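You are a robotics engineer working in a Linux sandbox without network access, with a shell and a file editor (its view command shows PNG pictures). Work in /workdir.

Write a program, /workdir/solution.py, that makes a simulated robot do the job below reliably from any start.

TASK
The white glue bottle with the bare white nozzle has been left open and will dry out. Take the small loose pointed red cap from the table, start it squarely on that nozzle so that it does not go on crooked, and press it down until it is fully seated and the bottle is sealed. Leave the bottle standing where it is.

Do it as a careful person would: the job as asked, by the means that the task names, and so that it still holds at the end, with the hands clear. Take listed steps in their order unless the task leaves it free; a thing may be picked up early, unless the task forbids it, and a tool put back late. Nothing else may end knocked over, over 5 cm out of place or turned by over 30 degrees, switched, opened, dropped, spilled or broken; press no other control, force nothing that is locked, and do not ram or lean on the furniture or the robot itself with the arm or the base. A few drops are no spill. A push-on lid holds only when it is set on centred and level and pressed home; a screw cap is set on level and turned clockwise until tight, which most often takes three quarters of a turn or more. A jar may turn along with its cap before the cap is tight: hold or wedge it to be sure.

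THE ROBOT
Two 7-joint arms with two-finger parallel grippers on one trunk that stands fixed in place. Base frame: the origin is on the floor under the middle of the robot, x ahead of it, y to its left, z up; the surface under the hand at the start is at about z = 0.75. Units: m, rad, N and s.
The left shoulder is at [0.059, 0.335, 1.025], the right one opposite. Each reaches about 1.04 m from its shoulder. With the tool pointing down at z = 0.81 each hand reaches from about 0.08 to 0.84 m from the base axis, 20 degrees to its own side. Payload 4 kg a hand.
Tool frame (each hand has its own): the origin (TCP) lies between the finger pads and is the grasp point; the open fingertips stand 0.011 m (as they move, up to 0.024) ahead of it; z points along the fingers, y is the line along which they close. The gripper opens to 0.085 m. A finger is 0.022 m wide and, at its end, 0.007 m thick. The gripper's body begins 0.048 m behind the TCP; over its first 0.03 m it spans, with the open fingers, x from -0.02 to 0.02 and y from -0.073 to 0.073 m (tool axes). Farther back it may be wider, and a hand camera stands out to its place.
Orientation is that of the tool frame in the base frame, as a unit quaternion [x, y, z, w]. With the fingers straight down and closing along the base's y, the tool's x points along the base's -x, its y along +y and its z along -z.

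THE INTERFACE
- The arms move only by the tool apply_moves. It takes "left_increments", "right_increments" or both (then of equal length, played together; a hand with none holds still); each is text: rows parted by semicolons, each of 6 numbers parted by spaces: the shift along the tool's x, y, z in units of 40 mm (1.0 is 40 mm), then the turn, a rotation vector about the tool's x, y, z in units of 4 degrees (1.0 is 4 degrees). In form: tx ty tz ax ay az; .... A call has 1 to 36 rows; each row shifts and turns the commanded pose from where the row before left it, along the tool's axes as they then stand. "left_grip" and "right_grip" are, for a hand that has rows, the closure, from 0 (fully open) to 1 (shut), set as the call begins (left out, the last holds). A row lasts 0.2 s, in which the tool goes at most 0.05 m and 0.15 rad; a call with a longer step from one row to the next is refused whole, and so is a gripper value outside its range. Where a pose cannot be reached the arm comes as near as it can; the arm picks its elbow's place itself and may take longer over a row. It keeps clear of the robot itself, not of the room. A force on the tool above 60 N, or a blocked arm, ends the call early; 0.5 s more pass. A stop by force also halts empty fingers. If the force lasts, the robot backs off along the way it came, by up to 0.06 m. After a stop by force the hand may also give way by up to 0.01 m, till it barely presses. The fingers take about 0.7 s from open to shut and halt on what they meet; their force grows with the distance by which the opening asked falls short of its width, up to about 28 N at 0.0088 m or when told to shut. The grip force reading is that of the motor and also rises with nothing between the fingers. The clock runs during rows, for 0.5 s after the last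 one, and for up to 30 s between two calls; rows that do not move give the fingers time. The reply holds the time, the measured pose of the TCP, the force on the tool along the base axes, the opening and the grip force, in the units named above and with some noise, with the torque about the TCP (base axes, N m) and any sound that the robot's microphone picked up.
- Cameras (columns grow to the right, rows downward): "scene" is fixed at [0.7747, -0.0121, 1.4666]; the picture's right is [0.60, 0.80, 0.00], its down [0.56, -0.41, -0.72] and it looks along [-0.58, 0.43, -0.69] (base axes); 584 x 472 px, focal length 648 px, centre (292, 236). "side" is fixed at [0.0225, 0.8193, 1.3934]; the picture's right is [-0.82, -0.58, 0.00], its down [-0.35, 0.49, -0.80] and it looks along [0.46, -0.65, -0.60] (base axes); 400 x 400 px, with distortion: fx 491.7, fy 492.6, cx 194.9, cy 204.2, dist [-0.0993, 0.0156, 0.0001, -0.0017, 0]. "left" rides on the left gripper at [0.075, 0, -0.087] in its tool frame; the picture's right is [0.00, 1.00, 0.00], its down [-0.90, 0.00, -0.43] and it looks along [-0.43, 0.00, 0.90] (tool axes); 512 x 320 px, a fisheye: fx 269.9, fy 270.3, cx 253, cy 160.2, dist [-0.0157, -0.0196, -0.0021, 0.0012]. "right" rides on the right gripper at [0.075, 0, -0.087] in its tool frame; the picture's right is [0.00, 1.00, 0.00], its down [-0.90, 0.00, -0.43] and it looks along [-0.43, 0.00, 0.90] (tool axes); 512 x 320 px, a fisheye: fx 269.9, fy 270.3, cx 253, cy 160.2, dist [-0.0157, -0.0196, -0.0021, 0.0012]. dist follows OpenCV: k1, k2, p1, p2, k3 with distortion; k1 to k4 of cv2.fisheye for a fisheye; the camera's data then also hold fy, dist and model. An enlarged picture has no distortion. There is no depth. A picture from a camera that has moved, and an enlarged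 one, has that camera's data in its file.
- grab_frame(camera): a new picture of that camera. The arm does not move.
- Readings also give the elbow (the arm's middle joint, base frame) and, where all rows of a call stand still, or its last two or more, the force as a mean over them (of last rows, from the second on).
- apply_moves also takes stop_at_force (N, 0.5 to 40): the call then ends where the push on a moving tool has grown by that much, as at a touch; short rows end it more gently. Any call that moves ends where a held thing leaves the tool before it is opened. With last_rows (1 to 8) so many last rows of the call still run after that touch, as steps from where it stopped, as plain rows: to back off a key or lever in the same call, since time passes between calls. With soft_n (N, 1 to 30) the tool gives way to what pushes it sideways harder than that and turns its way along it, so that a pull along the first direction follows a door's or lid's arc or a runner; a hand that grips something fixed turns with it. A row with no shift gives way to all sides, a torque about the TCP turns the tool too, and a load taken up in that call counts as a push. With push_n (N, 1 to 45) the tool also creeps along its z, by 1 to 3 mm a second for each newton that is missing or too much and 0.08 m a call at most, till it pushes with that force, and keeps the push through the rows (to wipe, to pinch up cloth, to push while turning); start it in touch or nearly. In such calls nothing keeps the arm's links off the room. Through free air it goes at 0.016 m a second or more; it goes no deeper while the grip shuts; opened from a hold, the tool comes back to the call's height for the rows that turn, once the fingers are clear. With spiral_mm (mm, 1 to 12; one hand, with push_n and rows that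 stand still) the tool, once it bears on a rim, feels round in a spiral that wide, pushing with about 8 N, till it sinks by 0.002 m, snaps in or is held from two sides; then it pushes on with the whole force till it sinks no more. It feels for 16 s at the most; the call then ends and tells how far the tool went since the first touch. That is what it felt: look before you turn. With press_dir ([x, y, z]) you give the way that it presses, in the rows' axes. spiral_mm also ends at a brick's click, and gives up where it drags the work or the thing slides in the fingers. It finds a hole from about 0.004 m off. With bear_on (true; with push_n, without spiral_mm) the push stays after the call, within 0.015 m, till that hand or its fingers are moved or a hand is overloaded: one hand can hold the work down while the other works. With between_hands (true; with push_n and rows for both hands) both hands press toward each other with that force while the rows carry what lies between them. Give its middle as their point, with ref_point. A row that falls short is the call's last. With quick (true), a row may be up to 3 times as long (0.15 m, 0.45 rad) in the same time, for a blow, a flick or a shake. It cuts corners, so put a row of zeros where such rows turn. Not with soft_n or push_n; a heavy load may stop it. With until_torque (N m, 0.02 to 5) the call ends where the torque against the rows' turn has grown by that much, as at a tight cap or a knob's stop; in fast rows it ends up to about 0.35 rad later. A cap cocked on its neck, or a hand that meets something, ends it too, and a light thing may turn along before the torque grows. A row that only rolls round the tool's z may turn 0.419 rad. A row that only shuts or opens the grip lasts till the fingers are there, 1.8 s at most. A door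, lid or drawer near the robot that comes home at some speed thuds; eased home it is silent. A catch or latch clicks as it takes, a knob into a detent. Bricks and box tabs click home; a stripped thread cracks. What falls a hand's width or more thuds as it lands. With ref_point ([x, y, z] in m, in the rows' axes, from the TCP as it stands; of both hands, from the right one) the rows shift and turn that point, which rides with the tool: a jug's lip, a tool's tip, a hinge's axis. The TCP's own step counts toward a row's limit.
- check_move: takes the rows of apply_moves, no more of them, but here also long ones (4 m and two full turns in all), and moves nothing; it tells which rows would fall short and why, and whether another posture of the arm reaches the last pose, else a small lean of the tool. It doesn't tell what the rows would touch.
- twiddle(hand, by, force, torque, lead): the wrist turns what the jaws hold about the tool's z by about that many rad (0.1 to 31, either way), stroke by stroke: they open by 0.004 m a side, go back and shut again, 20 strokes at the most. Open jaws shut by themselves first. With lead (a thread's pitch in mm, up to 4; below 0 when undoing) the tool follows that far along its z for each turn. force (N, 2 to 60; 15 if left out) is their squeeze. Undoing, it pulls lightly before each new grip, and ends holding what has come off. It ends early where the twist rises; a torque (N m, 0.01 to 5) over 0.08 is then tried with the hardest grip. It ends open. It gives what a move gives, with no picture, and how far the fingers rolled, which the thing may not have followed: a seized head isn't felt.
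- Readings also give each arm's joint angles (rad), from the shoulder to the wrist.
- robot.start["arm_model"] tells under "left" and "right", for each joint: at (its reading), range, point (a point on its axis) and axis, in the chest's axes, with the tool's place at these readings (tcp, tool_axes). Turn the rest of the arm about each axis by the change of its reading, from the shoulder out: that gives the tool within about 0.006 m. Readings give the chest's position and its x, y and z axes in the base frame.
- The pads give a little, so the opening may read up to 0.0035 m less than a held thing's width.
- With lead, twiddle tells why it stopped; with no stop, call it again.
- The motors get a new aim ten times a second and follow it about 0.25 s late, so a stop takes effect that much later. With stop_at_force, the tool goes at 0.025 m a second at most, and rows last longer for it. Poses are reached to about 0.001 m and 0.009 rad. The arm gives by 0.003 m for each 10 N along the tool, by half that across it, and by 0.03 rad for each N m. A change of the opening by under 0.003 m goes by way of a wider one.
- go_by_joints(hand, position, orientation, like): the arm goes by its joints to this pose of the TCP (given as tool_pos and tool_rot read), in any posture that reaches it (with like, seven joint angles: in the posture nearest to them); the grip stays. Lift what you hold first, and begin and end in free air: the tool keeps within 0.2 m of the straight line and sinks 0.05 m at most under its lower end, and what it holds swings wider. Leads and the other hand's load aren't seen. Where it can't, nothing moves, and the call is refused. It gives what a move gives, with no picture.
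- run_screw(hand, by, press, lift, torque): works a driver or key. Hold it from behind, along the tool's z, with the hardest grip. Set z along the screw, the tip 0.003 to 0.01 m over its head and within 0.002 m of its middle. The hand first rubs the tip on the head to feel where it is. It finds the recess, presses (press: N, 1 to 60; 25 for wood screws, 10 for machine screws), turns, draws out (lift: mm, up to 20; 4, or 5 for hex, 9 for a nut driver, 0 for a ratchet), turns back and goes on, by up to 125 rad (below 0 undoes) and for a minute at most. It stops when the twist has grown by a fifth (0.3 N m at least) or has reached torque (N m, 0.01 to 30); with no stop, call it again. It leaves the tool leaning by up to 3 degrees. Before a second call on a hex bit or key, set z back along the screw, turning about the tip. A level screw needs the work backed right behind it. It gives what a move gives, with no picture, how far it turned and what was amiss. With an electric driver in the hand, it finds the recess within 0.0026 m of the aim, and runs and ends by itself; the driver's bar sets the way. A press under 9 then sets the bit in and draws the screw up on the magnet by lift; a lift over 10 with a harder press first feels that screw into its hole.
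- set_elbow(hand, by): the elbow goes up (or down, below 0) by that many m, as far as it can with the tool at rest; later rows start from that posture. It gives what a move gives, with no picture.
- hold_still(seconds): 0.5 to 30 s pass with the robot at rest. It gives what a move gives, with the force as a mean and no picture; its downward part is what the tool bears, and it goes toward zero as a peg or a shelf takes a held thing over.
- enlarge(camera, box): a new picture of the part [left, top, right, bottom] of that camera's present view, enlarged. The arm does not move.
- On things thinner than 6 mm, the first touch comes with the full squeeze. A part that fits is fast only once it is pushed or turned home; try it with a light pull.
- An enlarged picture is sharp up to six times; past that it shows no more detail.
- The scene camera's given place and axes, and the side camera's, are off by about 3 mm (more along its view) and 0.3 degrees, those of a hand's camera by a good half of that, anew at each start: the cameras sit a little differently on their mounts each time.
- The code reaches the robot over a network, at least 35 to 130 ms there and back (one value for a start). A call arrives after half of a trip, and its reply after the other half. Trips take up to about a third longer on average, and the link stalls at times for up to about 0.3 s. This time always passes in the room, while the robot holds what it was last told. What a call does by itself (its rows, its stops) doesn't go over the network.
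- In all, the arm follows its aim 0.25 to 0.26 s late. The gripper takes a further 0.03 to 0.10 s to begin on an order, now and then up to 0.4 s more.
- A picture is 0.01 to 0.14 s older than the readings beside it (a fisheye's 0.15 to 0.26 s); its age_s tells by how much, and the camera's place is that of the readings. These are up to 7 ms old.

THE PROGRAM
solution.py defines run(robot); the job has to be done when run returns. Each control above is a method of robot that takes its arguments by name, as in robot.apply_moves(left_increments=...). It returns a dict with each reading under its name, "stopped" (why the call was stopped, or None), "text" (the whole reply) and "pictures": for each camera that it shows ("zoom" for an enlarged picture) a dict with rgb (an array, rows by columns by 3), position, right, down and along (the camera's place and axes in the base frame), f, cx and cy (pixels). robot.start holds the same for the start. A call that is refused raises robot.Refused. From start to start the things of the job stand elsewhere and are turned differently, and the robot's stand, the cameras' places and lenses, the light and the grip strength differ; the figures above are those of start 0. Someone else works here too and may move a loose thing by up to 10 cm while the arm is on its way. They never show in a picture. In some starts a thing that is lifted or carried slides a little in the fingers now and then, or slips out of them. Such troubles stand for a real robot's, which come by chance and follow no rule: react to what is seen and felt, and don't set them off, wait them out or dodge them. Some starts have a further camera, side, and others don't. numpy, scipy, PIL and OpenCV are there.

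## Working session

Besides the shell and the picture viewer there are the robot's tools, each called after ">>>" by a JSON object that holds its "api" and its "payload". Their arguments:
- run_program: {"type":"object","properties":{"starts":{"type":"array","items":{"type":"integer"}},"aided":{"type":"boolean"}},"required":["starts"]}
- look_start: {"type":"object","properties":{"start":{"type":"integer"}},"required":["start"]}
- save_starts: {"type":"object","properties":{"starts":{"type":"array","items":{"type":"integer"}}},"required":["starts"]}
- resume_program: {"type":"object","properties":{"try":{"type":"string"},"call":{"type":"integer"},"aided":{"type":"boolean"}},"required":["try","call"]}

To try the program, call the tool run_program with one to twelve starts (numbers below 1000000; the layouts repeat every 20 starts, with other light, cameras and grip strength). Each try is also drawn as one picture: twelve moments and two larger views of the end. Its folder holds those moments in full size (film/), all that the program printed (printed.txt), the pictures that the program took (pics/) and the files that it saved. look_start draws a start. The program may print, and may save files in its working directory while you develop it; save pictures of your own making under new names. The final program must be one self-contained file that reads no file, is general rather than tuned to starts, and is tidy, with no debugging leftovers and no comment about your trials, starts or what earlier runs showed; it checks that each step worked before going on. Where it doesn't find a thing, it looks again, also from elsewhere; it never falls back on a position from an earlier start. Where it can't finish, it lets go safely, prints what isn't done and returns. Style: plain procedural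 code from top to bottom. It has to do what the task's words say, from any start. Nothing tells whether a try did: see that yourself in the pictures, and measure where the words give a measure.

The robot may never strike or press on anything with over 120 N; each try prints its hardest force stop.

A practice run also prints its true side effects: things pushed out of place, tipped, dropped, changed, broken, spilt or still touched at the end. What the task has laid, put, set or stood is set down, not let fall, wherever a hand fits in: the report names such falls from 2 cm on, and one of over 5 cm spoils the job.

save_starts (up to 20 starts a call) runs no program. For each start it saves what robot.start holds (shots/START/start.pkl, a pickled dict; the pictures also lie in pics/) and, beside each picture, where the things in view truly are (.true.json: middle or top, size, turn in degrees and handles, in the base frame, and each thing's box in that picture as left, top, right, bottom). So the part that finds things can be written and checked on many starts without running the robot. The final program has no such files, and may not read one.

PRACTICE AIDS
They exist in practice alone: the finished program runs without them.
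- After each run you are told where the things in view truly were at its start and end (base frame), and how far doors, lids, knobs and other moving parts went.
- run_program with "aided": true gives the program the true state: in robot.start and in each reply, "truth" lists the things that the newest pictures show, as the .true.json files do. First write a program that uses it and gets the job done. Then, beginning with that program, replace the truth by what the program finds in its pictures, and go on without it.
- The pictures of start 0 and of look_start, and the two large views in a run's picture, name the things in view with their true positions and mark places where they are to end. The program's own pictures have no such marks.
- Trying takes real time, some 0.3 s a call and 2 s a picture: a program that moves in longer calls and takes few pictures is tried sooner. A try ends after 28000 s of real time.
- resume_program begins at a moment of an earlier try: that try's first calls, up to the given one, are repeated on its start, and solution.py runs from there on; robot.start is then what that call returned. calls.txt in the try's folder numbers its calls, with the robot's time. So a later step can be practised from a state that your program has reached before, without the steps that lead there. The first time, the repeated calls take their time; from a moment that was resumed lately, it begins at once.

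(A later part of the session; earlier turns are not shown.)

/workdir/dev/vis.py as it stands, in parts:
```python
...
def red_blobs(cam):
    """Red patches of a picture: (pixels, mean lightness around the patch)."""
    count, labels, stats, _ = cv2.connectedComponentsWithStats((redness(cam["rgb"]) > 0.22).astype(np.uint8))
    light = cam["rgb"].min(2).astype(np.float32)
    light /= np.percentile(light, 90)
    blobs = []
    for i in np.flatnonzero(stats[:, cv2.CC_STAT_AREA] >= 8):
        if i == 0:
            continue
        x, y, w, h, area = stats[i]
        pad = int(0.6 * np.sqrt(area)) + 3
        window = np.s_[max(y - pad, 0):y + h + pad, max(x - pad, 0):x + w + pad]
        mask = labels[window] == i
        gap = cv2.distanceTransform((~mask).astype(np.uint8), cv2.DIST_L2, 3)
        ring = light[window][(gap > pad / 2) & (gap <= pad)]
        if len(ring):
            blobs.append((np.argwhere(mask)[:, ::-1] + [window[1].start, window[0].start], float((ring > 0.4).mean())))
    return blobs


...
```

```bash
cd /workdir && cat dev/act.py
```

```text
# ---------------------------------------------------------------- moving

def call(rig, control, **arguments):
    """Use a control of the robot, keeping its readings and whether the cap was heard to snap on or to pop off."""
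    reply = getattr(rig["robot"], control)(**arguments)
    rig["now"].update(reply)
    for sound in re.findall("snap|pop", str(reply.get("heard", ""))):
        rig["snapped"] = sound == "snap"
    return reply


def reading(rig, name):
    return np.array(rig["now"][f"{rig['hand']}_{name}"], float)


def tool_pose(rig):
    return reading(rig, "tool_pos"), Rot.from_quat(reading(rig, "tool_rot"))


def holding(rig):
    return 0.006 < reading(rig, "gripper_width") < 0.029 and reading(rig, "grasp_force") > 5


def aimed(yaw, lean):
    """Fingers down, swung out by lean towards the heading yaw, with the camera behind them."""
    return yawed(yaw) * Rot.from_quat([0, 1, 0, 0]) * Rot.from_rotvec([0, -lean, 0])


def make_rows(start, poses, step, turn_step):
    rows = []
    place, turn = start
    for goal, goal_turn in poses:
        twist = (turn.inv() * goal_turn).as_rotvec()
        count = int(max(np.linalg.norm(goal - place) / step, np.linalg.norm(twist) / turn_step)) + 1
        for i in range(count):
            along = (turn * Rot.from_rotvec(twist * i / count)).inv().apply(goal - place) / count
            rows.append(" ".join(f"{v:.5f}" for v in (*along / 0.04, *np.degrees(twist / count) / 4)))
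        place, turn = goal, goal_turn
    return rows


def in_reach(rig, poses):
    rows = make_rows(tool_pose(rig), poses, 0.12, 0.6)
    try:
        reply = rig["robot"].check_move(**{rig["hand"] + "_increments": ";".join(rows)})
    except rig["robot"].Refused:
        return False
    return "fall short" not in reply["text"]


def move(rig, poses, step=0.03, **options):
    """Go through the poses and come to rest. False if a touch, a slip or the reach ended it early."""
    rows = make_rows(tool_pose(rig), poses, step, 0.1) + [STILL] * 2
    for i in range(0, len(rows), 36):
        reply = call(rig, "apply_moves", **{rig["hand"] + "_increments": ";".join(rows[i:i + 36])}, **options)
        if reply["stopped"] or "out of reach" in reply["text"]:
            call(rig, "hold_still", seconds=0.5)
            return False
    return True


def shift(rig, by, step=0.01, **options):
    place, turn = tool_pose(rig)
    return move(rig, [(place + by, turn)], step, **options)


def settle(rig, place, turn):
    """Go gently to a pose close by, and take out what is left between it and the measured one."""
    for _ in range(4):
        at, facing = tool_pose(rig)
        if np.linalg.norm(at - place) < 0.0007 and (facing.inv() * turn).magnitude() < 0.015:
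            break
        if not move(rig, [(place, turn)], 0.005, stop_at_force=4):
            return False
    return True


def rise_to(rig, height):
    """Take the hand straight up till the tool is that high over the table."""
    rise = rig["table"] + height - tool_pose(rig)[0][2]
    if rise > 0.002:
        shift(rig, rise * UP, 0.02)


def set_opening(rig, width):
    hand = rig["hand"]
    call(rig, "apply_moves", **{hand + "_increments": ";".join([STILL] * 5), hand + "_grip": 1 - width / 0.085})


def route(rig, place, turn, long_way):
    """Poses that lead to a pose at a height that clears the bottle, rolling the short or the long way round."""
    at, facing = tool_pose(rig)
    swing = Rot.align_vectors([turn.apply(UP)], [facing.apply(UP)])[0]
    roll = ((swing * facing).inv() * turn).as_rotvec()[2]
    if long_way:
        roll -= np.copysign(2 * np.pi, roll)
    elif np.linalg.norm((place - at)[:2]) < 0.015 and (facing.inv() * turn).magnitude() < 0.2:
        return [(place, turn)]
    poses = []
    for part in np.linspace(0, 1, 7):
        p = at + part * (place - at)
        r = Rot.from_rotvec(part * swing.as_rotvec()) * facing * yawed(part * roll)
        lowest = (r.apply(HAND[:, :3])[:, 2] - HAND[:, 3]).min()
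        poses.append((np.r_[p[:2], max(p[2], rig["table"] + BOTTLE_HEIGHT + 0.025 - lowest)], r))
    return poses + [(place, turn)]


def travel(rig, place, turn, hover=0.0):
    """Go to hover over a pose. False, with no move made, if the arm cannot get there and on down to it."""
    routes = [route(rig, place + hover * UP, turn, long_way) for long_way in (False, True)]
    height = tool_pose(rig)[0][2]
    if height > rig["table"] + 0.175:  # over the bottle already, so the hand may also turn while it rises
        routes += [poses[1:] for poses in routes if len(poses) > 1 and poses[0][0][2] > height + 0.01]
    for poses in routes:
        if in_reach(rig, poses + [(place, turn)]):
            move(rig, poses, 0.025)
            return True
    return False


def shoulder(rig, hand):
    return np.add(rig["now"]["chest position"], rig["robot"].start["arm_model"][hand]["point"][1])


def outward(rig, hand, place):
    """The heading from a hand's shoulder to a place."""
    way = place - shoulder(rig, hand)
    return np.arctan2(way[1], way[0])


def strain(rig, hand, place, turn):
    """Cost of a pose for an arm: it grows as the arm gets stretched out, folded up, twisted or bent back."""
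    fingers = turn.apply(UP)
    span = np.linalg.norm(place - WRIST * fingers - shoulder(rig, hand))
    if not 0.27 < span < 0.735:
        return np.inf
    ahead = unit((place - shoulder(rig, hand)) * [1, 1, 0])
    twist = 1 - np.cross(UP, ahead) @ turn.apply([0, 1, 0])
    bend = np.linalg.norm(fingers[:2]) - fingers @ ahead
    return (max(span - 0.6, 0) / 0.09) ** 4 + (max(0.36 - span, 0) / 0.05) ** 2 + twist + 3 * bend


def bottle_gap(rig, place, turn):
    """Least distance between the bottle and the hand as it comes straight down to a pose."""
    foot, yaw = rig["bottle"]
    balls = yawed(-yaw).apply(place + turn.apply(HAND[:, :3]) - foot) + np.arange(5)[:, None, None] * 0.025 * UP
    return np.min([np.linalg.norm(np.maximum(np.abs(balls) - half, 0), axis=2) - HAND[:, 3] for half in BOTTLE_BOXES])


def park(rig):
    """Raise the hand out of the way on its own side, by the joints if the arm is too twisted. True if it is there."""
    hand, down = rig["hand"], aimed(0, 0)
    rest = np.array([0.36, np.copysign(0.42, shoulder(rig, hand)[1]), rig["table"] + 0.38])
    place, turn = tool_pose(rig)
    if np.linalg.norm(place - rest) > 0.05 and not travel(rig, rest, down):
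        rises = [[(place + 0.12 * UP, turn * yawed(roll))] for roll in (0, 0.4, -0.4)]
        move(rig, next((poses for poses in rises if in_reach(rig, poses)), []))
        try:
            call(rig, "go_by_joints", hand=hand, position=rest.tolist(), orientation=down.as_quat().tolist())
        except rig["robot"].Refused:
            return False
    return np.linalg.norm(tool_pose(rig)[0] - rest) <= 0.05


def use_hand(rig, hand):
    """Make one hand the working one, if the other can be got out of its way."""
    rig["hand"] = "right" if hand == "left" else "left"
    if park(rig):
        rig["hand"] = hand
    return rig["hand"] == hand


def travel_to_best(rig, options, hover):
    """Hover over the cheapest of the options (cost, hand, place, turn, ...) that is in reach, and return it."""
    options = sorted((option for option in options if np.isfinite(option[0])), key=lambda option: option[0])
    for hand in dict.fromkeys(option[1] for option in options):
        if (hand == rig["hand"] and holding(rig)) or use_hand(rig, hand):
            for option in [option for option in options if option[1] == hand][:14]:
                if travel(rig, option[2], option[3], hover):
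                    return option
            if not holding(rig):
                park(rig)
    return None


# ---------------------------------------------------------------- looking

def carried(cam, place, turn):
    """A camera's data after a rigid motion."""
    return {**cam, "position": place + turn.apply(np.array(cam["position"])),
            **{axis: turn.apply(np.array(cam[axis])) for axis in ("right", "down", "along")}}


def camera_now(rig, name):
    cam = rig["robot"].start["pictures"][name]
    if name not in HANDS:
        return cam
    then, now = rig["robot"].start, rig["now"]
    turn = Rot.from_quat(now[name + "_tool_rot"]) * Rot.from_quat(then[name + "_tool_rot"]).inv()
    return carried(cam, now[name + "_tool_pos"] - turn.apply(then[name + "_tool_pos"]), turn)


def camera_names(rig):
    """The fixed cameras first, then those of the hands."""
    return sorted(rig["robot"].start["pictures"], key=lambda name: name in HANDS)


def frames(rig):
    return [call(rig, "grab_frame", camera=name)["pictures"][name] for name in camera_names(rig)]


def zoom(rig, name, middle, radius):
    """An enlarged picture of a ball of space, or None if the camera does not look there."""
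    cam = camera_now(rig, name)
    pixel = project(cam, middle)
    offset = middle - cam["position"]
    if unit(offset) @ cam["along"] < 0.5 or not in_picture(cam, pixel, 8):
        return None
    size = np.array(cam["rgb"].shape[1::-1])
    half = np.clip(radius * cam["f"] / np.linalg.norm(offset), 16, size.min() / 2)
    pixel = np.clip(pixel, half, size - half)
    box = [int(v) for v in (*pixel - half, *pixel + half)]
    return call(rig, "enlarge", camera=name, box=box)["pictures"]["zoom"]


def lookouts(rig):
    """Yields pictures of the table: first as the hands stand, then with a hand at other places."""
    yield frames(rig)
    for x, y in LOOKOUTS:
        hand, place = "left" if y > 0 else "right", np.array([x, y, rig["table"] + 0.28])
        if not holding(rig) and use_hand(rig, hand):
            set_opening(rig, 0.085)
        if rig["hand"] == hand and travel(rig, place, aimed(outward(rig, hand, place), max(x - 0.4, 0.15))):
            yield frames(rig)


def confirm_bottle(rig, foot):
    """Check in an enlarged picture that the bottle stands about here; note its place and whether the cap is on."""
    tops = (NOZZLE, SEATED_CAP) if rig["put_back"] is not None and not holding(rig) else (NOZZLE,)
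    for name in camera_names(rig):
        view = zoom(rig, name, foot + 0.065 * UP, 0.085)
        if view is None:
            continue
        for top in tops:
            parts = [(top, 30), (COLLAR, 40), (BODY, 70)]
            score, place, yaw = match_bottle([view], foot, 0.016, 0.0016, ALL_YAWS, parts)
            red_top = is_red(view, place + np.outer(np.linspace(0.112, 0.126, 8), UP))
            if score > 0.17 and red_top == (top is SEATED_CAP):
                rig["bottle"], rig["started"] = (place, yaw), red_top
                return True
    return False


def spot_bottle(rig, views):
    return any(confirm_bottle(rig, foot) for _, foot, _ in bottle_candidates(views, rig["table"])[:3])


def find_bottle(rig):
    if rig["bottle"] is not None and confirm_bottle(rig, rig["bottle"][0]):
        return True
    return any(spot_bottle(rig, views) for views in lookouts(rig))


def measure_nozzle(rig):
    """The bottle's foot, measured on nozzle and collar with the hand's camera; None if it is not there."""
    foot, yaw = rig["bottle"]
    view = zoom(rig, rig["hand"], foot + 0.108 * UP, 0.034)
    if view is None:
        return None
    parts = [(NOZZLE, 70), (COLLAR, 100)]
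    guesses = [match_bottle([view], foot, half, 0.0008, [yaw], parts)[1] for half in (0.0032, 0.012, 0.024)]
    fits = [fit_pose([view], parts, any_edges, guess, yawed(yaw), [0.004, 0.004, 0.002] + [1e-5] * 3,
                     [0.0015, 0.001, 0.0007, 0.0004, 0.0004]) for guess in guesses]
    foot, _, share = max(fits, key=lambda fit: fit[2])
    if share < 0.55:
        return None
    rig["bottle"] = np.r_[foot[:2], rig["table"]], yaw
    return foot


def fit_cap(view, guess, spread, grip_width=None):
    """Fit the cap's outline, from a guess (mouth, axis), to a red shape. Returns how well it fits, and the cap.

    With grip_width the view is in the tool's frame, and the pads hide the cap's sides.
    """
    mouth, axis = guess
    turn = Rot.align_vectors([axis], [UP])[0]
    points = mouth + turn.apply(CAP)
    pinched = (points[:, 2] < FINGERTIP + 0.002) & (np.abs(points[:, 0]) < FINGER_HALF_WIDTH + 0.002)
    if grip_width is not None and pinched.any():
        sides = points[pinched, 1]
        middle = (sides.min() + sides.max()) / 2
        points[pinched, 1] = np.clip(sides, middle - grip_width / 2, middle + grip_width / 2)
    mouth, turn, share = fit_pose([view], [(turn.inv().apply(points - mouth), 100)], cap_edges, mouth, turn, spread,
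                                  [0.004, 0.003, 0.002, 0.001, 0.0006, 0.0004, 0.0004])
    return share * is_red(view, mouth + turn.apply(0.6 * CAP[::7] + 0.005 * UP)), (mouth, turn.apply(UP))


def resting_fits(rig, name, middle, radius, axes):
    """For each axis the best (share, cap) of a cap that rests so on the table near a place."""
    fits = [(0.0, None)] * len(axes)
    view = zoom(rig, name, middle, radius)
    if view is None:
        return fits
    for pixel in cap_sized_blobs(view, middle):
        for i, axis in enumerate(axes):
            standing = axis[2] > 0.5
            centre = at_height(view, pixel, rig["table"] + (CAP_MIDDLE if standing else 0.0073))
            fit = fit_cap(view, (centre - CAP_MIDDLE * axis, axis),
                          [0.004, 0.004, 0.003, 0.01, 0.01, 0.01 if standing else 0.3])
            fits[i] = max(fits[i], fit, key=lambda f: f[0])
    return fits


def identify_cap(rig, middle):
    """The cap (mouth, axis) as it stands or lies near a place, judged from up to two cameras; or None."""
    axes = [UP] + [yawed(yaw).apply([0.993, 0, -0.12]) for yaw in HEADINGS[::4]]
    sightings = []
    for name in camera_names(rig):
        fits = resting_fits(rig, name, middle, 0.04, axes)
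        if max(share for share, _ in fits) > 0.7:
            sightings.append(fits)
        if len(sightings) == 2:
            break
    if not sightings:
        return None
    shares = np.mean([[share for share, _ in fits] for fits in sightings], 0)
    shares[0] += 0.05
    return max((fits[shares.argmax()] for fits in sightings), key=lambda f: min(f[0], 0.7))[1]


def find_cap(rig):
    for views in lookouts(rig):
        for middle, _ in cap_candidates(views, rig["table"])[:4]:
            cap = identify_cap(rig, middle)
            if cap is not None:
                return cap
    return None


def measure_loose_cap(rig, cap, radius):
    """The cap on the table measured anew with the hand's camera; None if it no longer rests like that."""
    share, cap = resting_fits(rig, rig["hand"], cap[0] + 0.012 * cap[1], radius, [cap[1]])[0]
    return cap if share > 0.7 else None


def measure_held_cap(rig, taken):
    """The cap (mouth, axis) in the tool's frame, given how it was taken; None if it is not seen in the fingers."""
    if not holding(rig):
        return None
    place, turn = tool_pose(rig)
    middle = taken[0] + CAP_MIDDLE * taken[1]
    view = zoom(rig, rig["hand"], place + turn.apply(middle), 0.033)
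< truncated lines 356-391 >
...r corners at its height."""
    turn, off_centre = aimed(yaw, lean), 0.005 * np.sin(lean)
    return spot + (FINGER_HALF_WIDTH - off_centre) * np.sin(lean) * UP - turn.apply([off_centre, 0, FINGERTIP]), turn


def spot_under(rig, cap):
    return np.r_[(cap[0] + 0.009 * cap[1])[:2], rig["table"]]


def cap_grasp(rig, cap, yaw, lean):
    """The grasp of a cap on the table. Fingers that lean over a lying one go nearer to its wide mouth."""
    ahead = yawed(yaw).apply([1, 0, 0])
    return grasp_pose(spot_under(rig, cap) + 0.022 * np.sin(lean) ** 2 * max(-ahead @ cap[1], 0) * ahead, yaw, lean)


def crosswise(cap):
    """The heading that has the fingers at the sides of a lying cap and the camera over its point."""
    return np.arctan2(-cap[1][1], -cap[1][0])


def squared_up(held, turn, mouth):
    """The tool pose nearest to a turn that has the held cap upright, with its mouth at a place."""
    turn = Rot.align_vectors([UP], [turn.apply(held[1])])[0] * turn
    return mouth - turn.apply(held[0]), turn


def grasp_options(rig, cap, headings, leans):
    """Ways to take the cap, costed by the arm's strain there and at the nozzle and by the room at the bottle."""
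    nozzle = rig["bottle"][0] + (SEAT + 0.045) * UP
    options = []
    for lean in np.radians(leans):
        place, turn = cap_grasp(rig, cap, crosswise(cap), lean)
        held = turn.inv().apply(cap[0] - place), turn.inv().apply(cap[1])
        upright = squared_up(held, turn, nozzle)[1]
        for hand in HANDS:
            later = min(strain(rig, hand, *squared_up(held, yawed(yaw) * upright, nozzle)) for yaw in HEADINGS)
            for yaw in headings:
                place, turn = cap_grasp(rig, cap, yaw, lean)
                gap = bottle_gap(rig, place, turn)
                cost = (strain(rig, hand, place, turn) + strain(rig, hand, place + HOVER * UP, turn) + min(later, 20)
                        + (max(0.03 - gap, 0) / 0.01) ** 2 + 3 * abs(lean - 0.25) + 8 * (lean > LOW_CAMERA)
                        + 0.5 * (hand != rig["hand"]))
                if gap > 0.004:
                    options.append((cost, hand, place, turn, yaw, lean))
    return options


def ways_to_take(rig, cap):
    """The grasps from which a standing or a lying cap can be brought upright to the nozzle."""
    if cap[1][2] > 0.5:
        return grasp_options(rig, cap, HEADINGS, (10, 20, 30, 40))
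    return grasp_options(rig, cap, [crosswise(cap)], (0, 10, 20, 28))


def lift_cap(rig, cap, yaw, lean):
    """Come down on the cap by eye, feel for the table, grip and lift a little. Returns the cap in the tool's frame.

    None if the cap or the bottle is no longer where it was, or if the fingers did not get the cap.
    """
    planned_cap, planned_foot = cap, rig["bottle"][0]
    set_opening(rig, OPENING)
    bottle_seen = confirm_bottle(rig, planned_foot) or spot_bottle(rig, frames(rig))
    if bottle_seen and np.linalg.norm(rig["bottle"][0] - planned_foot) > 0.025:
        return None
    for radius, height in ((0.05, 0.04), (0.033, 0.006), (0.026, 0.006)):
        cap = measure_loose_cap(rig, cap, radius)
        if cap is None or np.linalg.norm(cap[0] - planned_cap[0]) > 0.022:
            return None
        rolled_on = crosswise(cap) - crosswise(planned_cap) if cap[1][2] < 0.5 else 0.0
        place, turn = cap_grasp(rig, cap, yaw + rolled_on, lean)
        if not settle(rig, place + height * UP, turn):
            return None
    move(rig, [(place - 0.008 * UP, turn)], 0.0015, stop_at_force=3)
    if tool_pose(rig)[0][2] > place[2] + 0.005:
        return None
    shift(rig, (0.0016 + 0.0004 * max(reading(rig, "ft_force")[2], 0)) * UP)
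    set_opening(rig, 0)
    place, turn = rig["put_back"] = tool_pose(rig)
    if not holding(rig) or not shift(rig, 0.012 * UP):
        return None
    return measure_held_cap(rig, (turn.inv().apply(cap[0] - place), turn.inv().apply(cap[1])))


def pick_cap(rig, cap):
    """Take the cap from the table. Returns it (mouth, axis) in the tool's frame, or None."""
    choice = travel_to_best(rig, ways_to_take(rig, cap), HOVER)
    if choice is None:
        make_room(rig, cap)
        return None
    return lift_cap(rig, cap, *choice[4:])


def make_room(rig, cap):
    """Move a cap that cannot be brought to the nozzle as it lies to a place and a turn from which it can."""
    options = []
    for cost, hand, place, turn, yaw, lean in grasp_options(rig, cap, HEADINGS, (0, 10, 20, 30, 40)):
        options.append((cost + 40 * (turn.apply([0, 1, 0]) @ cap[1]) ** 2, hand, place, turn, yaw, lean))
    choice = travel_to_best(rig, [option for option in options if option[0] < 20], HOVER)
    if choice is None and not sweep_clear(rig, cap):
        choice = travel_to_best(rig, options, HOVER)
    held = lift_cap(rig, cap, *choice[4:]) if choice is not None else None
    if held is None:
        return
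    hand, facing = rig["hand"], tool_pose(rig)[1]
    options = []
    for spot in np.linspace(spot_under(rig, cap), rig["free_spot"], 4):
        for level in (yawed(spin) * facing for spin in HEADINGS[::2]):
            axis = level.apply(held[1])
            later = min((way[0] for way in ways_to_take(rig, (spot - 0.009 * axis + 0.007 * UP, axis))), default=np.inf)
            for lean in (0.0, 0.2, 0.4):
                swing = Rot.align_vectors([aimed(outward(rig, hand, spot), lean).apply(UP)], [level.apply(UP)])[0]
                turn = swing * level
                place = spot + 0.012 * UP - turn.apply(held[0] + 0.009 * held[1])
                if bottle_gap(rig, place, turn) > 0.01:
                    cost = 2 * later + strain(rig, hand, place + HOVER * UP, turn) + 8 * swing.magnitude() ** 2
                    options.append((cost, hand, place, turn))
    choice = travel_to_best(rig, options, 0.02)
    if choice is not None:
        rig["put_back"] = choice[2:]


def sweep_options(rig, cap, view):
    """Strokes of the shut fingertips that push the cap past the bottle, best onto bare table that is in reach."""
    spot = spot_under(rig, cap)
    options = []
    for heading in HEADINGS:
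        way, aside = yawed(heading).apply(np.eye(3)[:2])
        ahead = project(view, spot + np.outer(np.linspace(0.02, SWEEP + 0.02, 8), way))
        cost = 30 * np.mean((1 - sample(view["light"], ahead)) * in_picture(view, ahead))
        cost += 3 * (1 - way @ unit(rig["free_spot"] - spot))
        for offset, quarters, lean in product((-0.008, 0, 0.008), range(4), np.radians([10, 20, 30, 40])):
            place, turn = grasp_pose(spot + offset * aside - RUN_UP * way, heading + quarters * np.pi / 2, lean)
            stroke = (RUN_UP + SWEEP) * way
            gap = min(bottle_gap(rig, place + part * stroke, turn) for part in np.linspace(0, 1, 5))
            if gap > 0.003:
                for hand in HANDS:
                    effort = sum(strain(rig, hand, place + by, turn) for by in (HOVER * UP, stroke))
                    tight = (max(0.012 - gap, 0) / 0.003) ** 2 + 200 * abs(offset) + 20 * (lean > LOW_CAMERA)
                    options.append((cost + effort + tight, hand, place, turn, stroke))
    return options


def sweep_clear(rig, cap):
    """Push a cap that lies too close to the bottle for the fingers out into the open. False if out of reach."""
    choice = travel_to_best(rig, sweep_options(rig, cap, edge_map(frames(rig)[0], 1)), HOVER)
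    if choice is None:
        return False
    place, turn, stroke = choice[2:]
    seen = measure_loose_cap(rig, cap, 0.05)
    if seen is not None and np.linalg.norm(seen[0] - cap[0]) < 0.022:
        place = place + spot_under(rig, seen) - spot_under(rig, cap) + 0.004 * UP
        set_opening(rig, 0)
        if settle(rig, place + HOVER * UP, turn) and settle(rig, place, turn):
            shift(rig, stroke, 0.004, stop_at_force=10)
        rise_to(rig, 0.19)
    return True


def line_up(rig, taken, held):
    """Hold the cap upright just over the nozzle. Returns the cap in the hand and the bottle's foot, or None."""
    mouth = rig["bottle"][0] + SEAT * UP
    upright = squared_up(held, tool_pose(rig)[1], mouth)[1]
    poses = [squared_up(held, yawed(yaw) * upright, mouth) for yaw in HEADINGS]
    options = [(strain(rig, rig["hand"], place + 0.045 * UP, turn) + 0.5 * (turn * upright.inv()).magnitude(),
                rig["hand"], place, turn) for place, turn in poses]
    if travel_to_best(rig, options, 0.045) is None:
        return None
    sidesteps = [0.015, -0.03]
    for _ in range(8):
        held = measure_held_cap(rig, taken)
        foot = measure_nozzle(rig) if held is not None else None
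        place, turn = tool_pose(rig)
        if foot is None:
            if held is None or not sidesteps:
                return None
            above = np.r_[place[:2], rig["table"] + SEAT + 0.045 - turn.apply(held[0])[2]]
            move(rig, [(above, turn), (above + turn.apply([0, sidesteps.pop(0), 0]), turn)], 0.005, stop_at_force=4)
            continue
        mouth = foot + (BOTTLE_HEIGHT + 0.011) * UP
        lean = np.degrees(np.arccos(turn.apply(held[1])[2]))
        if np.linalg.norm((place + turn.apply(held[0]) - mouth) * [1, 1, 0.2]) < 0.0014 and lean < 8:
            return held, foot
        pose = squared_up(held, turn, mouth)
        settle(rig, *(pose if lean > 4 and in_reach(rig, [pose]) else (mouth - turn.apply(held[0]), turn)))
    return None


def lower_onto_nozzle(rig, taken, held, foot):
    """Lower the cap over the nozzle till it bears. False if it bears on the nozzle's tip, or not at all."""
    turn = tool_pose(rig)[1]
    for height, step in ((0.016, 0.003), (0.006, 0.002), (-0.01, 0.0012)):
        if not move(rig, [(foot + (SEAT + height) * UP - turn.apply(held[0]), turn)], step, stop_at_force=3):
            place, turn = tool_pose(rig)
            if (place + turn.apply(held[0]) - foot)[2] > SEAT + 0.008:
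                held = measure_held_cap(rig, taken)
            if held is None or not holding(rig):
                return False
            return (place + turn.apply(held[0]) - foot)[2] < BOTTLE_HEIGHT - 0.007
    return False


def start_on_nozzle(rig, taken):
    """Bring the cap to the nozzle and set it on, loose, so that it settles squarely."""
    held = taken
    for _ in range(3):
        lined_up = line_up(rig, taken, held)
        if lined_up is not None and lower_onto_nozzle(rig, taken, *lined_up):
            set_opening(rig, OPENING)
            return True
        rise_to(rig, 0.19)
        held = measure_held_cap(rig, taken)
        if held is None or not find_bottle(rig):
            break
    return False


def let_go(rig):
    """Set a cap that is still held down on the table, open the hand and raise it."""
    if holding(rig) and rig["put_back"] is not None:
        place, turn = rig["put_back"]
        for _ in range(8):
            if bottle_gap(rig, place, turn) < 0.003:
                place = place + 0.015 * unit((place - rig["bottle"][0]) * [1, 1, 0])
        near = np.linalg.norm(tool_pose(rig)[0] - place) < 0.02
        if near or travel(rig, place, turn, 0.02) or (park(rig) and travel(rig, place, turn, 0.02)):
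            move(rig, [(place - 0.012 * UP, turn)], 0.002, stop_at_force=3)
    set_opening(rig, OPENING)
    rise_to(rig, 0.19)


def pressing_pose(top, yaw, lean):
    """Tool pose with the middle of the shut fingertips at a place."""
    turn = aimed(yaw, lean)
    return top - turn.apply([0, 0, FINGERTIP]), turn


def press_home(rig, top, yaw, lean, force):
    """Press straight down on the cap's top with the shut fingertips."""
    place, turn = pressing_pose(top, yaw, lean)
    set_opening(rig, 0)
    if settle(rig, place + 0.015 * UP, turn) and settle(rig, place + 0.005 * UP, turn):
        move(rig, [(place - (0.006 + 0.0004 * force) * UP, turn)], 0.0008, stop_at_force=force)


def straighten(rig, foot, yaw, lean):
    """Pinch a cap that sits crooked on the nozzle, so that it settles anew."""
    place, turn = grasp_pose(foot + GRIP_HEIGHT * UP, yaw, lean)
    if settle(rig, place + 0.03 * UP, turn) and settle(rig, place, turn):
        set_opening(rig, 0)
        set_opening(rig, OPENING)


def seat_cap(rig):
    """Press the cap that is on the nozzle home. True once it was heard and seen to be seated."""
    facing = tool_pose(rig)[1]
    options = []
    for hand in HANDS:
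        for lean in np.radians([0, 4, 8, 14, 20]):
            for yaw in HEADINGS:
                place, turn = pressing_pose(rig["bottle"][0] + CAP_TOP * UP, yaw, lean)
                cost = strain(rig, hand, place + 0.02 * UP, turn) + 200 * lean ** 2 + 2 * (hand != rig["hand"])
                options.append((cost + min((turn * facing.inv()).magnitude(), 0.5), hand, place, turn, yaw, lean))
    rise_to(rig, 0.18)
    choice = travel_to_best(rig, options, 0.02)
    if choice is None:
        return False
    pressed = False
    for force in (20, 26, 32, 32):
        seen = measure_cap_on_bottle(rig)
        if seen is None:
            return False
        foot, gap, lean = seen
        square = gap < 0.005 and lean < np.radians(8)
        if pressed and rig["snapped"] and square and gap < 0.003:
            return True
        if square:
            press_home(rig, foot + (CAP_TOP + gap) * UP, *choice[4:], force)
            pressed = True
        else:
            straighten(rig, foot, *choice[4:])
        rise_to(rig, choice[2][2] + 0.02 - rig["table"])
        set_opening(rig, OPENING)
    return False


def cap_the_bottle(rig):
    """Do the job, starting anew from what is seen after each mishap. Returns what is not done, or None."""
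    misses = 0
    for _ in range(16):
        if not find_bottle(rig):
            return "the glue bottle was not found standing on the table"
        if not rig["started"]:
            rig["snapped"] = False
            cap = find_cap(rig)
            misses = misses + 1 if cap is None else 0
            if misses == 2:
                return "the red cap was not found, so the bottle is still open"
            if cap is not None and rig["free_spot"] is None:
                rig["free_spot"] = spot_under(rig, cap)
            taken = pick_cap(rig, cap) if cap is not None else None
            if taken is None or not start_on_nozzle(rig, taken):
                let_go(rig)
                continue
        if seat_cap(rig):
            return None
    return "the cap is on the nozzle but not surely seated" if rig["started"] else "the cap is not on the nozzle"


def run(robot):
    rig = {"robot": robot, "now": dict(robot.start), "hand": "left", "table": TABLE_Z, "bottle": None,
           "free_spot": None, "put_back": None, "started": False, "snapped": False}
    try:
        problem = cap_the_bottle(rig)
    except robot.Refused as refusal:
        problem = f"the cap is not seated, since the robot refused a call ({refusal})"
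    let_go(rig)
    rise_to(rig, 0.26)
    print("The cap is seated and the bottle is sealed." if problem is None else f"Not done: {problem}.")
```

```bash
cd /workdir && sed -n 345,400p dev/act.py; cat dev/build.sh; python3 -m pyflakes --version 2>/dev/null; ls runs | tail -15
```

```text
    share, cap = resting_fits(rig, rig["hand"], cap[0] + 0.012 * cap[1], radius, [cap[1]])[0]
    return cap if share > 0.7 else None


def measure_held_cap(rig, taken):
    """The cap (mouth, axis) in the tool's frame, given how it was taken; None if it is not seen in the fingers."""
    if not holding(rig):
        return None
    place, turn = tool_pose(rig)
    middle = taken[0] + CAP_MIDDLE * taken[1]
    view = zoom(rig, rig["hand"], place + turn.apply(middle), 0.033)
    view = carried(view, -turn.inv().apply(place), turn.inv())
    sights = [ray(view, pixel) for pixel in cap_sized_blobs(view, middle)]
    depth = np.linalg.norm(middle - view["position"])
    fits = []
    for slides, pitches, enough in (([0], [0], 0.75), ([-0.008, 0.008], [-0.35, 0, 0.35], 0.55)):
        middles = [middle] + [view["position"] + (depth + slide) * sight for sight in sights for slide in slides]
        axes = [Rot.from_rotvec([0, pitch, 0]).apply(unit(taken[1] * [1, 0, 1] + [0, roll, 0]))
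                for pitch in pitches for roll in (-0.14, 0, 0.14)]
        fits += [fit_cap(view, (centre - CAP_MIDDLE * axis, axis), [0.003, 0.002, 0.003, 0.06, 0.1, 0.06],
                         reading(rig, "gripper_width")) for centre in middles for axis in axes]
        share, cap = max(fits, key=lambda fit: fit[0])
        if share > enough:
            return cap
    return None


def measure_cap_on_bottle(rig):
    """The bottle's foot, how far (m) the cap is over its seat and how far (rad) it leans; None if it is not on."""
    foot, yaw = rig["bottle"]
    view = zoom(rig, rig["hand"], foot + 0.113 * UP, 0.036)
    if view is None:
        return None
    _, foot, _ = match_bottle([view], foot, 0.014, 0.0008, [yaw], [(SEATED_CAP, 60), (COLLAR, 100)])
    foot, _, _ = fit_pose([view], [(SEATED_CAP, 1), (COLLAR, 100)], any_edges, foot, yawed(yaw),
                          [0.003, 0.003, 0.002] + [1e-5] * 3, [0.0015, 0.001, 0.0005, 0.0004])
    share, (mouth, axis) = fit_cap(view, (foot + SEAT * UP, UP), [0.0004, 0.0004, 0.004] + [0.1] * 3)
    if share < 0.55:
        return None
    rig["bottle"] = np.r_[foot[:2], rig["table"]], yaw
    return foot, mouth[2] - foot[2] - SEAT, np.arccos(axis[2])


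# ---------------------------------------------------------------- the job

def grasp_pose(spot, yaw, lean):
    """Tool pose with the fingertips on both sides of a spot and their lower corners at its height."""
    turn, off_centre = aimed(yaw, lean), 0.005 * np.sin(lean)
    return spot + (FINGER_HALF_WIDTH - off_centre) * np.sin(lean) * UP - turn.apply([off_centre, 0, FINGERTIP]), turn


def spot_under(rig, cap):
    return np.r_[(cap[0] + 0.009 * cap[1])[:2], rig["table"]]


def cap_grasp(rig, cap, yaw, lean):
cd /workdir; cat dev/vis.py dev/act.py dev/debug.py "$@" > solution.py; python3 -c "import solution"
025_start51
025_start57
025_start59
026_start51
026_start57
027_start110
027_start111
027_start112
027_start113
027_start114
027_start115
027_start116
027_start117
027_start118
027_start119
```

```bash
cd /workdir && cat dev/vis.py dev/act.py > solution.py && python3 - <<'E'
import ast,re
src=open('solution.py').read()
t=ast.parse(src)
names=[]
for n in t.body:
    if isinstance(n,ast.FunctionDef): names.append(n.name)
    elif isinstance(n,ast.Assign):
        for x in ast.walk(n.targets[0]):
            if isinstance(x,ast.Name): names.append(x.id)
    elif isinstance(n,(ast.Import,ast.ImportFrom)):
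        names+= [a.asname or a.name for a in n.names]
for nm in names:
    c=len(re.findall(r'\b'+nm+r'\b',src))
    if c<2: print('unused',nm)
print(max(len(l) for l in src.splitlines()))
# unused args/locals
for f in ast.walk(t):
    if isinstance(f,ast.FunctionDef):
        loads={x.id for x in ast.walk(f) if isinstance(x,ast.Name) and isinstance(x.ctx,ast.Load)}
        st={x.id for x in ast.walk(f) if isinstance(x,ast.Name) and isinstance(x.ctx,ast.Store)}|{a.arg for a in f.args.args}
        u=st-loads-{'_'}
        if u: print(f.name,u)
E
grep -n "truth\|open(\|print(\|debug\|trial\|start [0-9]" solution.py
```

```text
unused run
120
red_blobs {'count'}
1038:    print("The cap is seated and the bottle is sealed." if problem is None else f"Not done: {problem}.")
```

```bash
cd /workdir && sed -i 's/    count, labels, stats, _ = cv2.connectedComponentsWithStats/    _, labels, stats, _ = cv2.connectedComponentsWithStats/' dev/vis.py && cat dev/vis.py dev/act.py > solution.py && python3 -c "import solution" && rm -rf __pycache__ && md5sum solution.py
```

```text
767953cd84615ee56e81f2492ed23f91  solution.py
```

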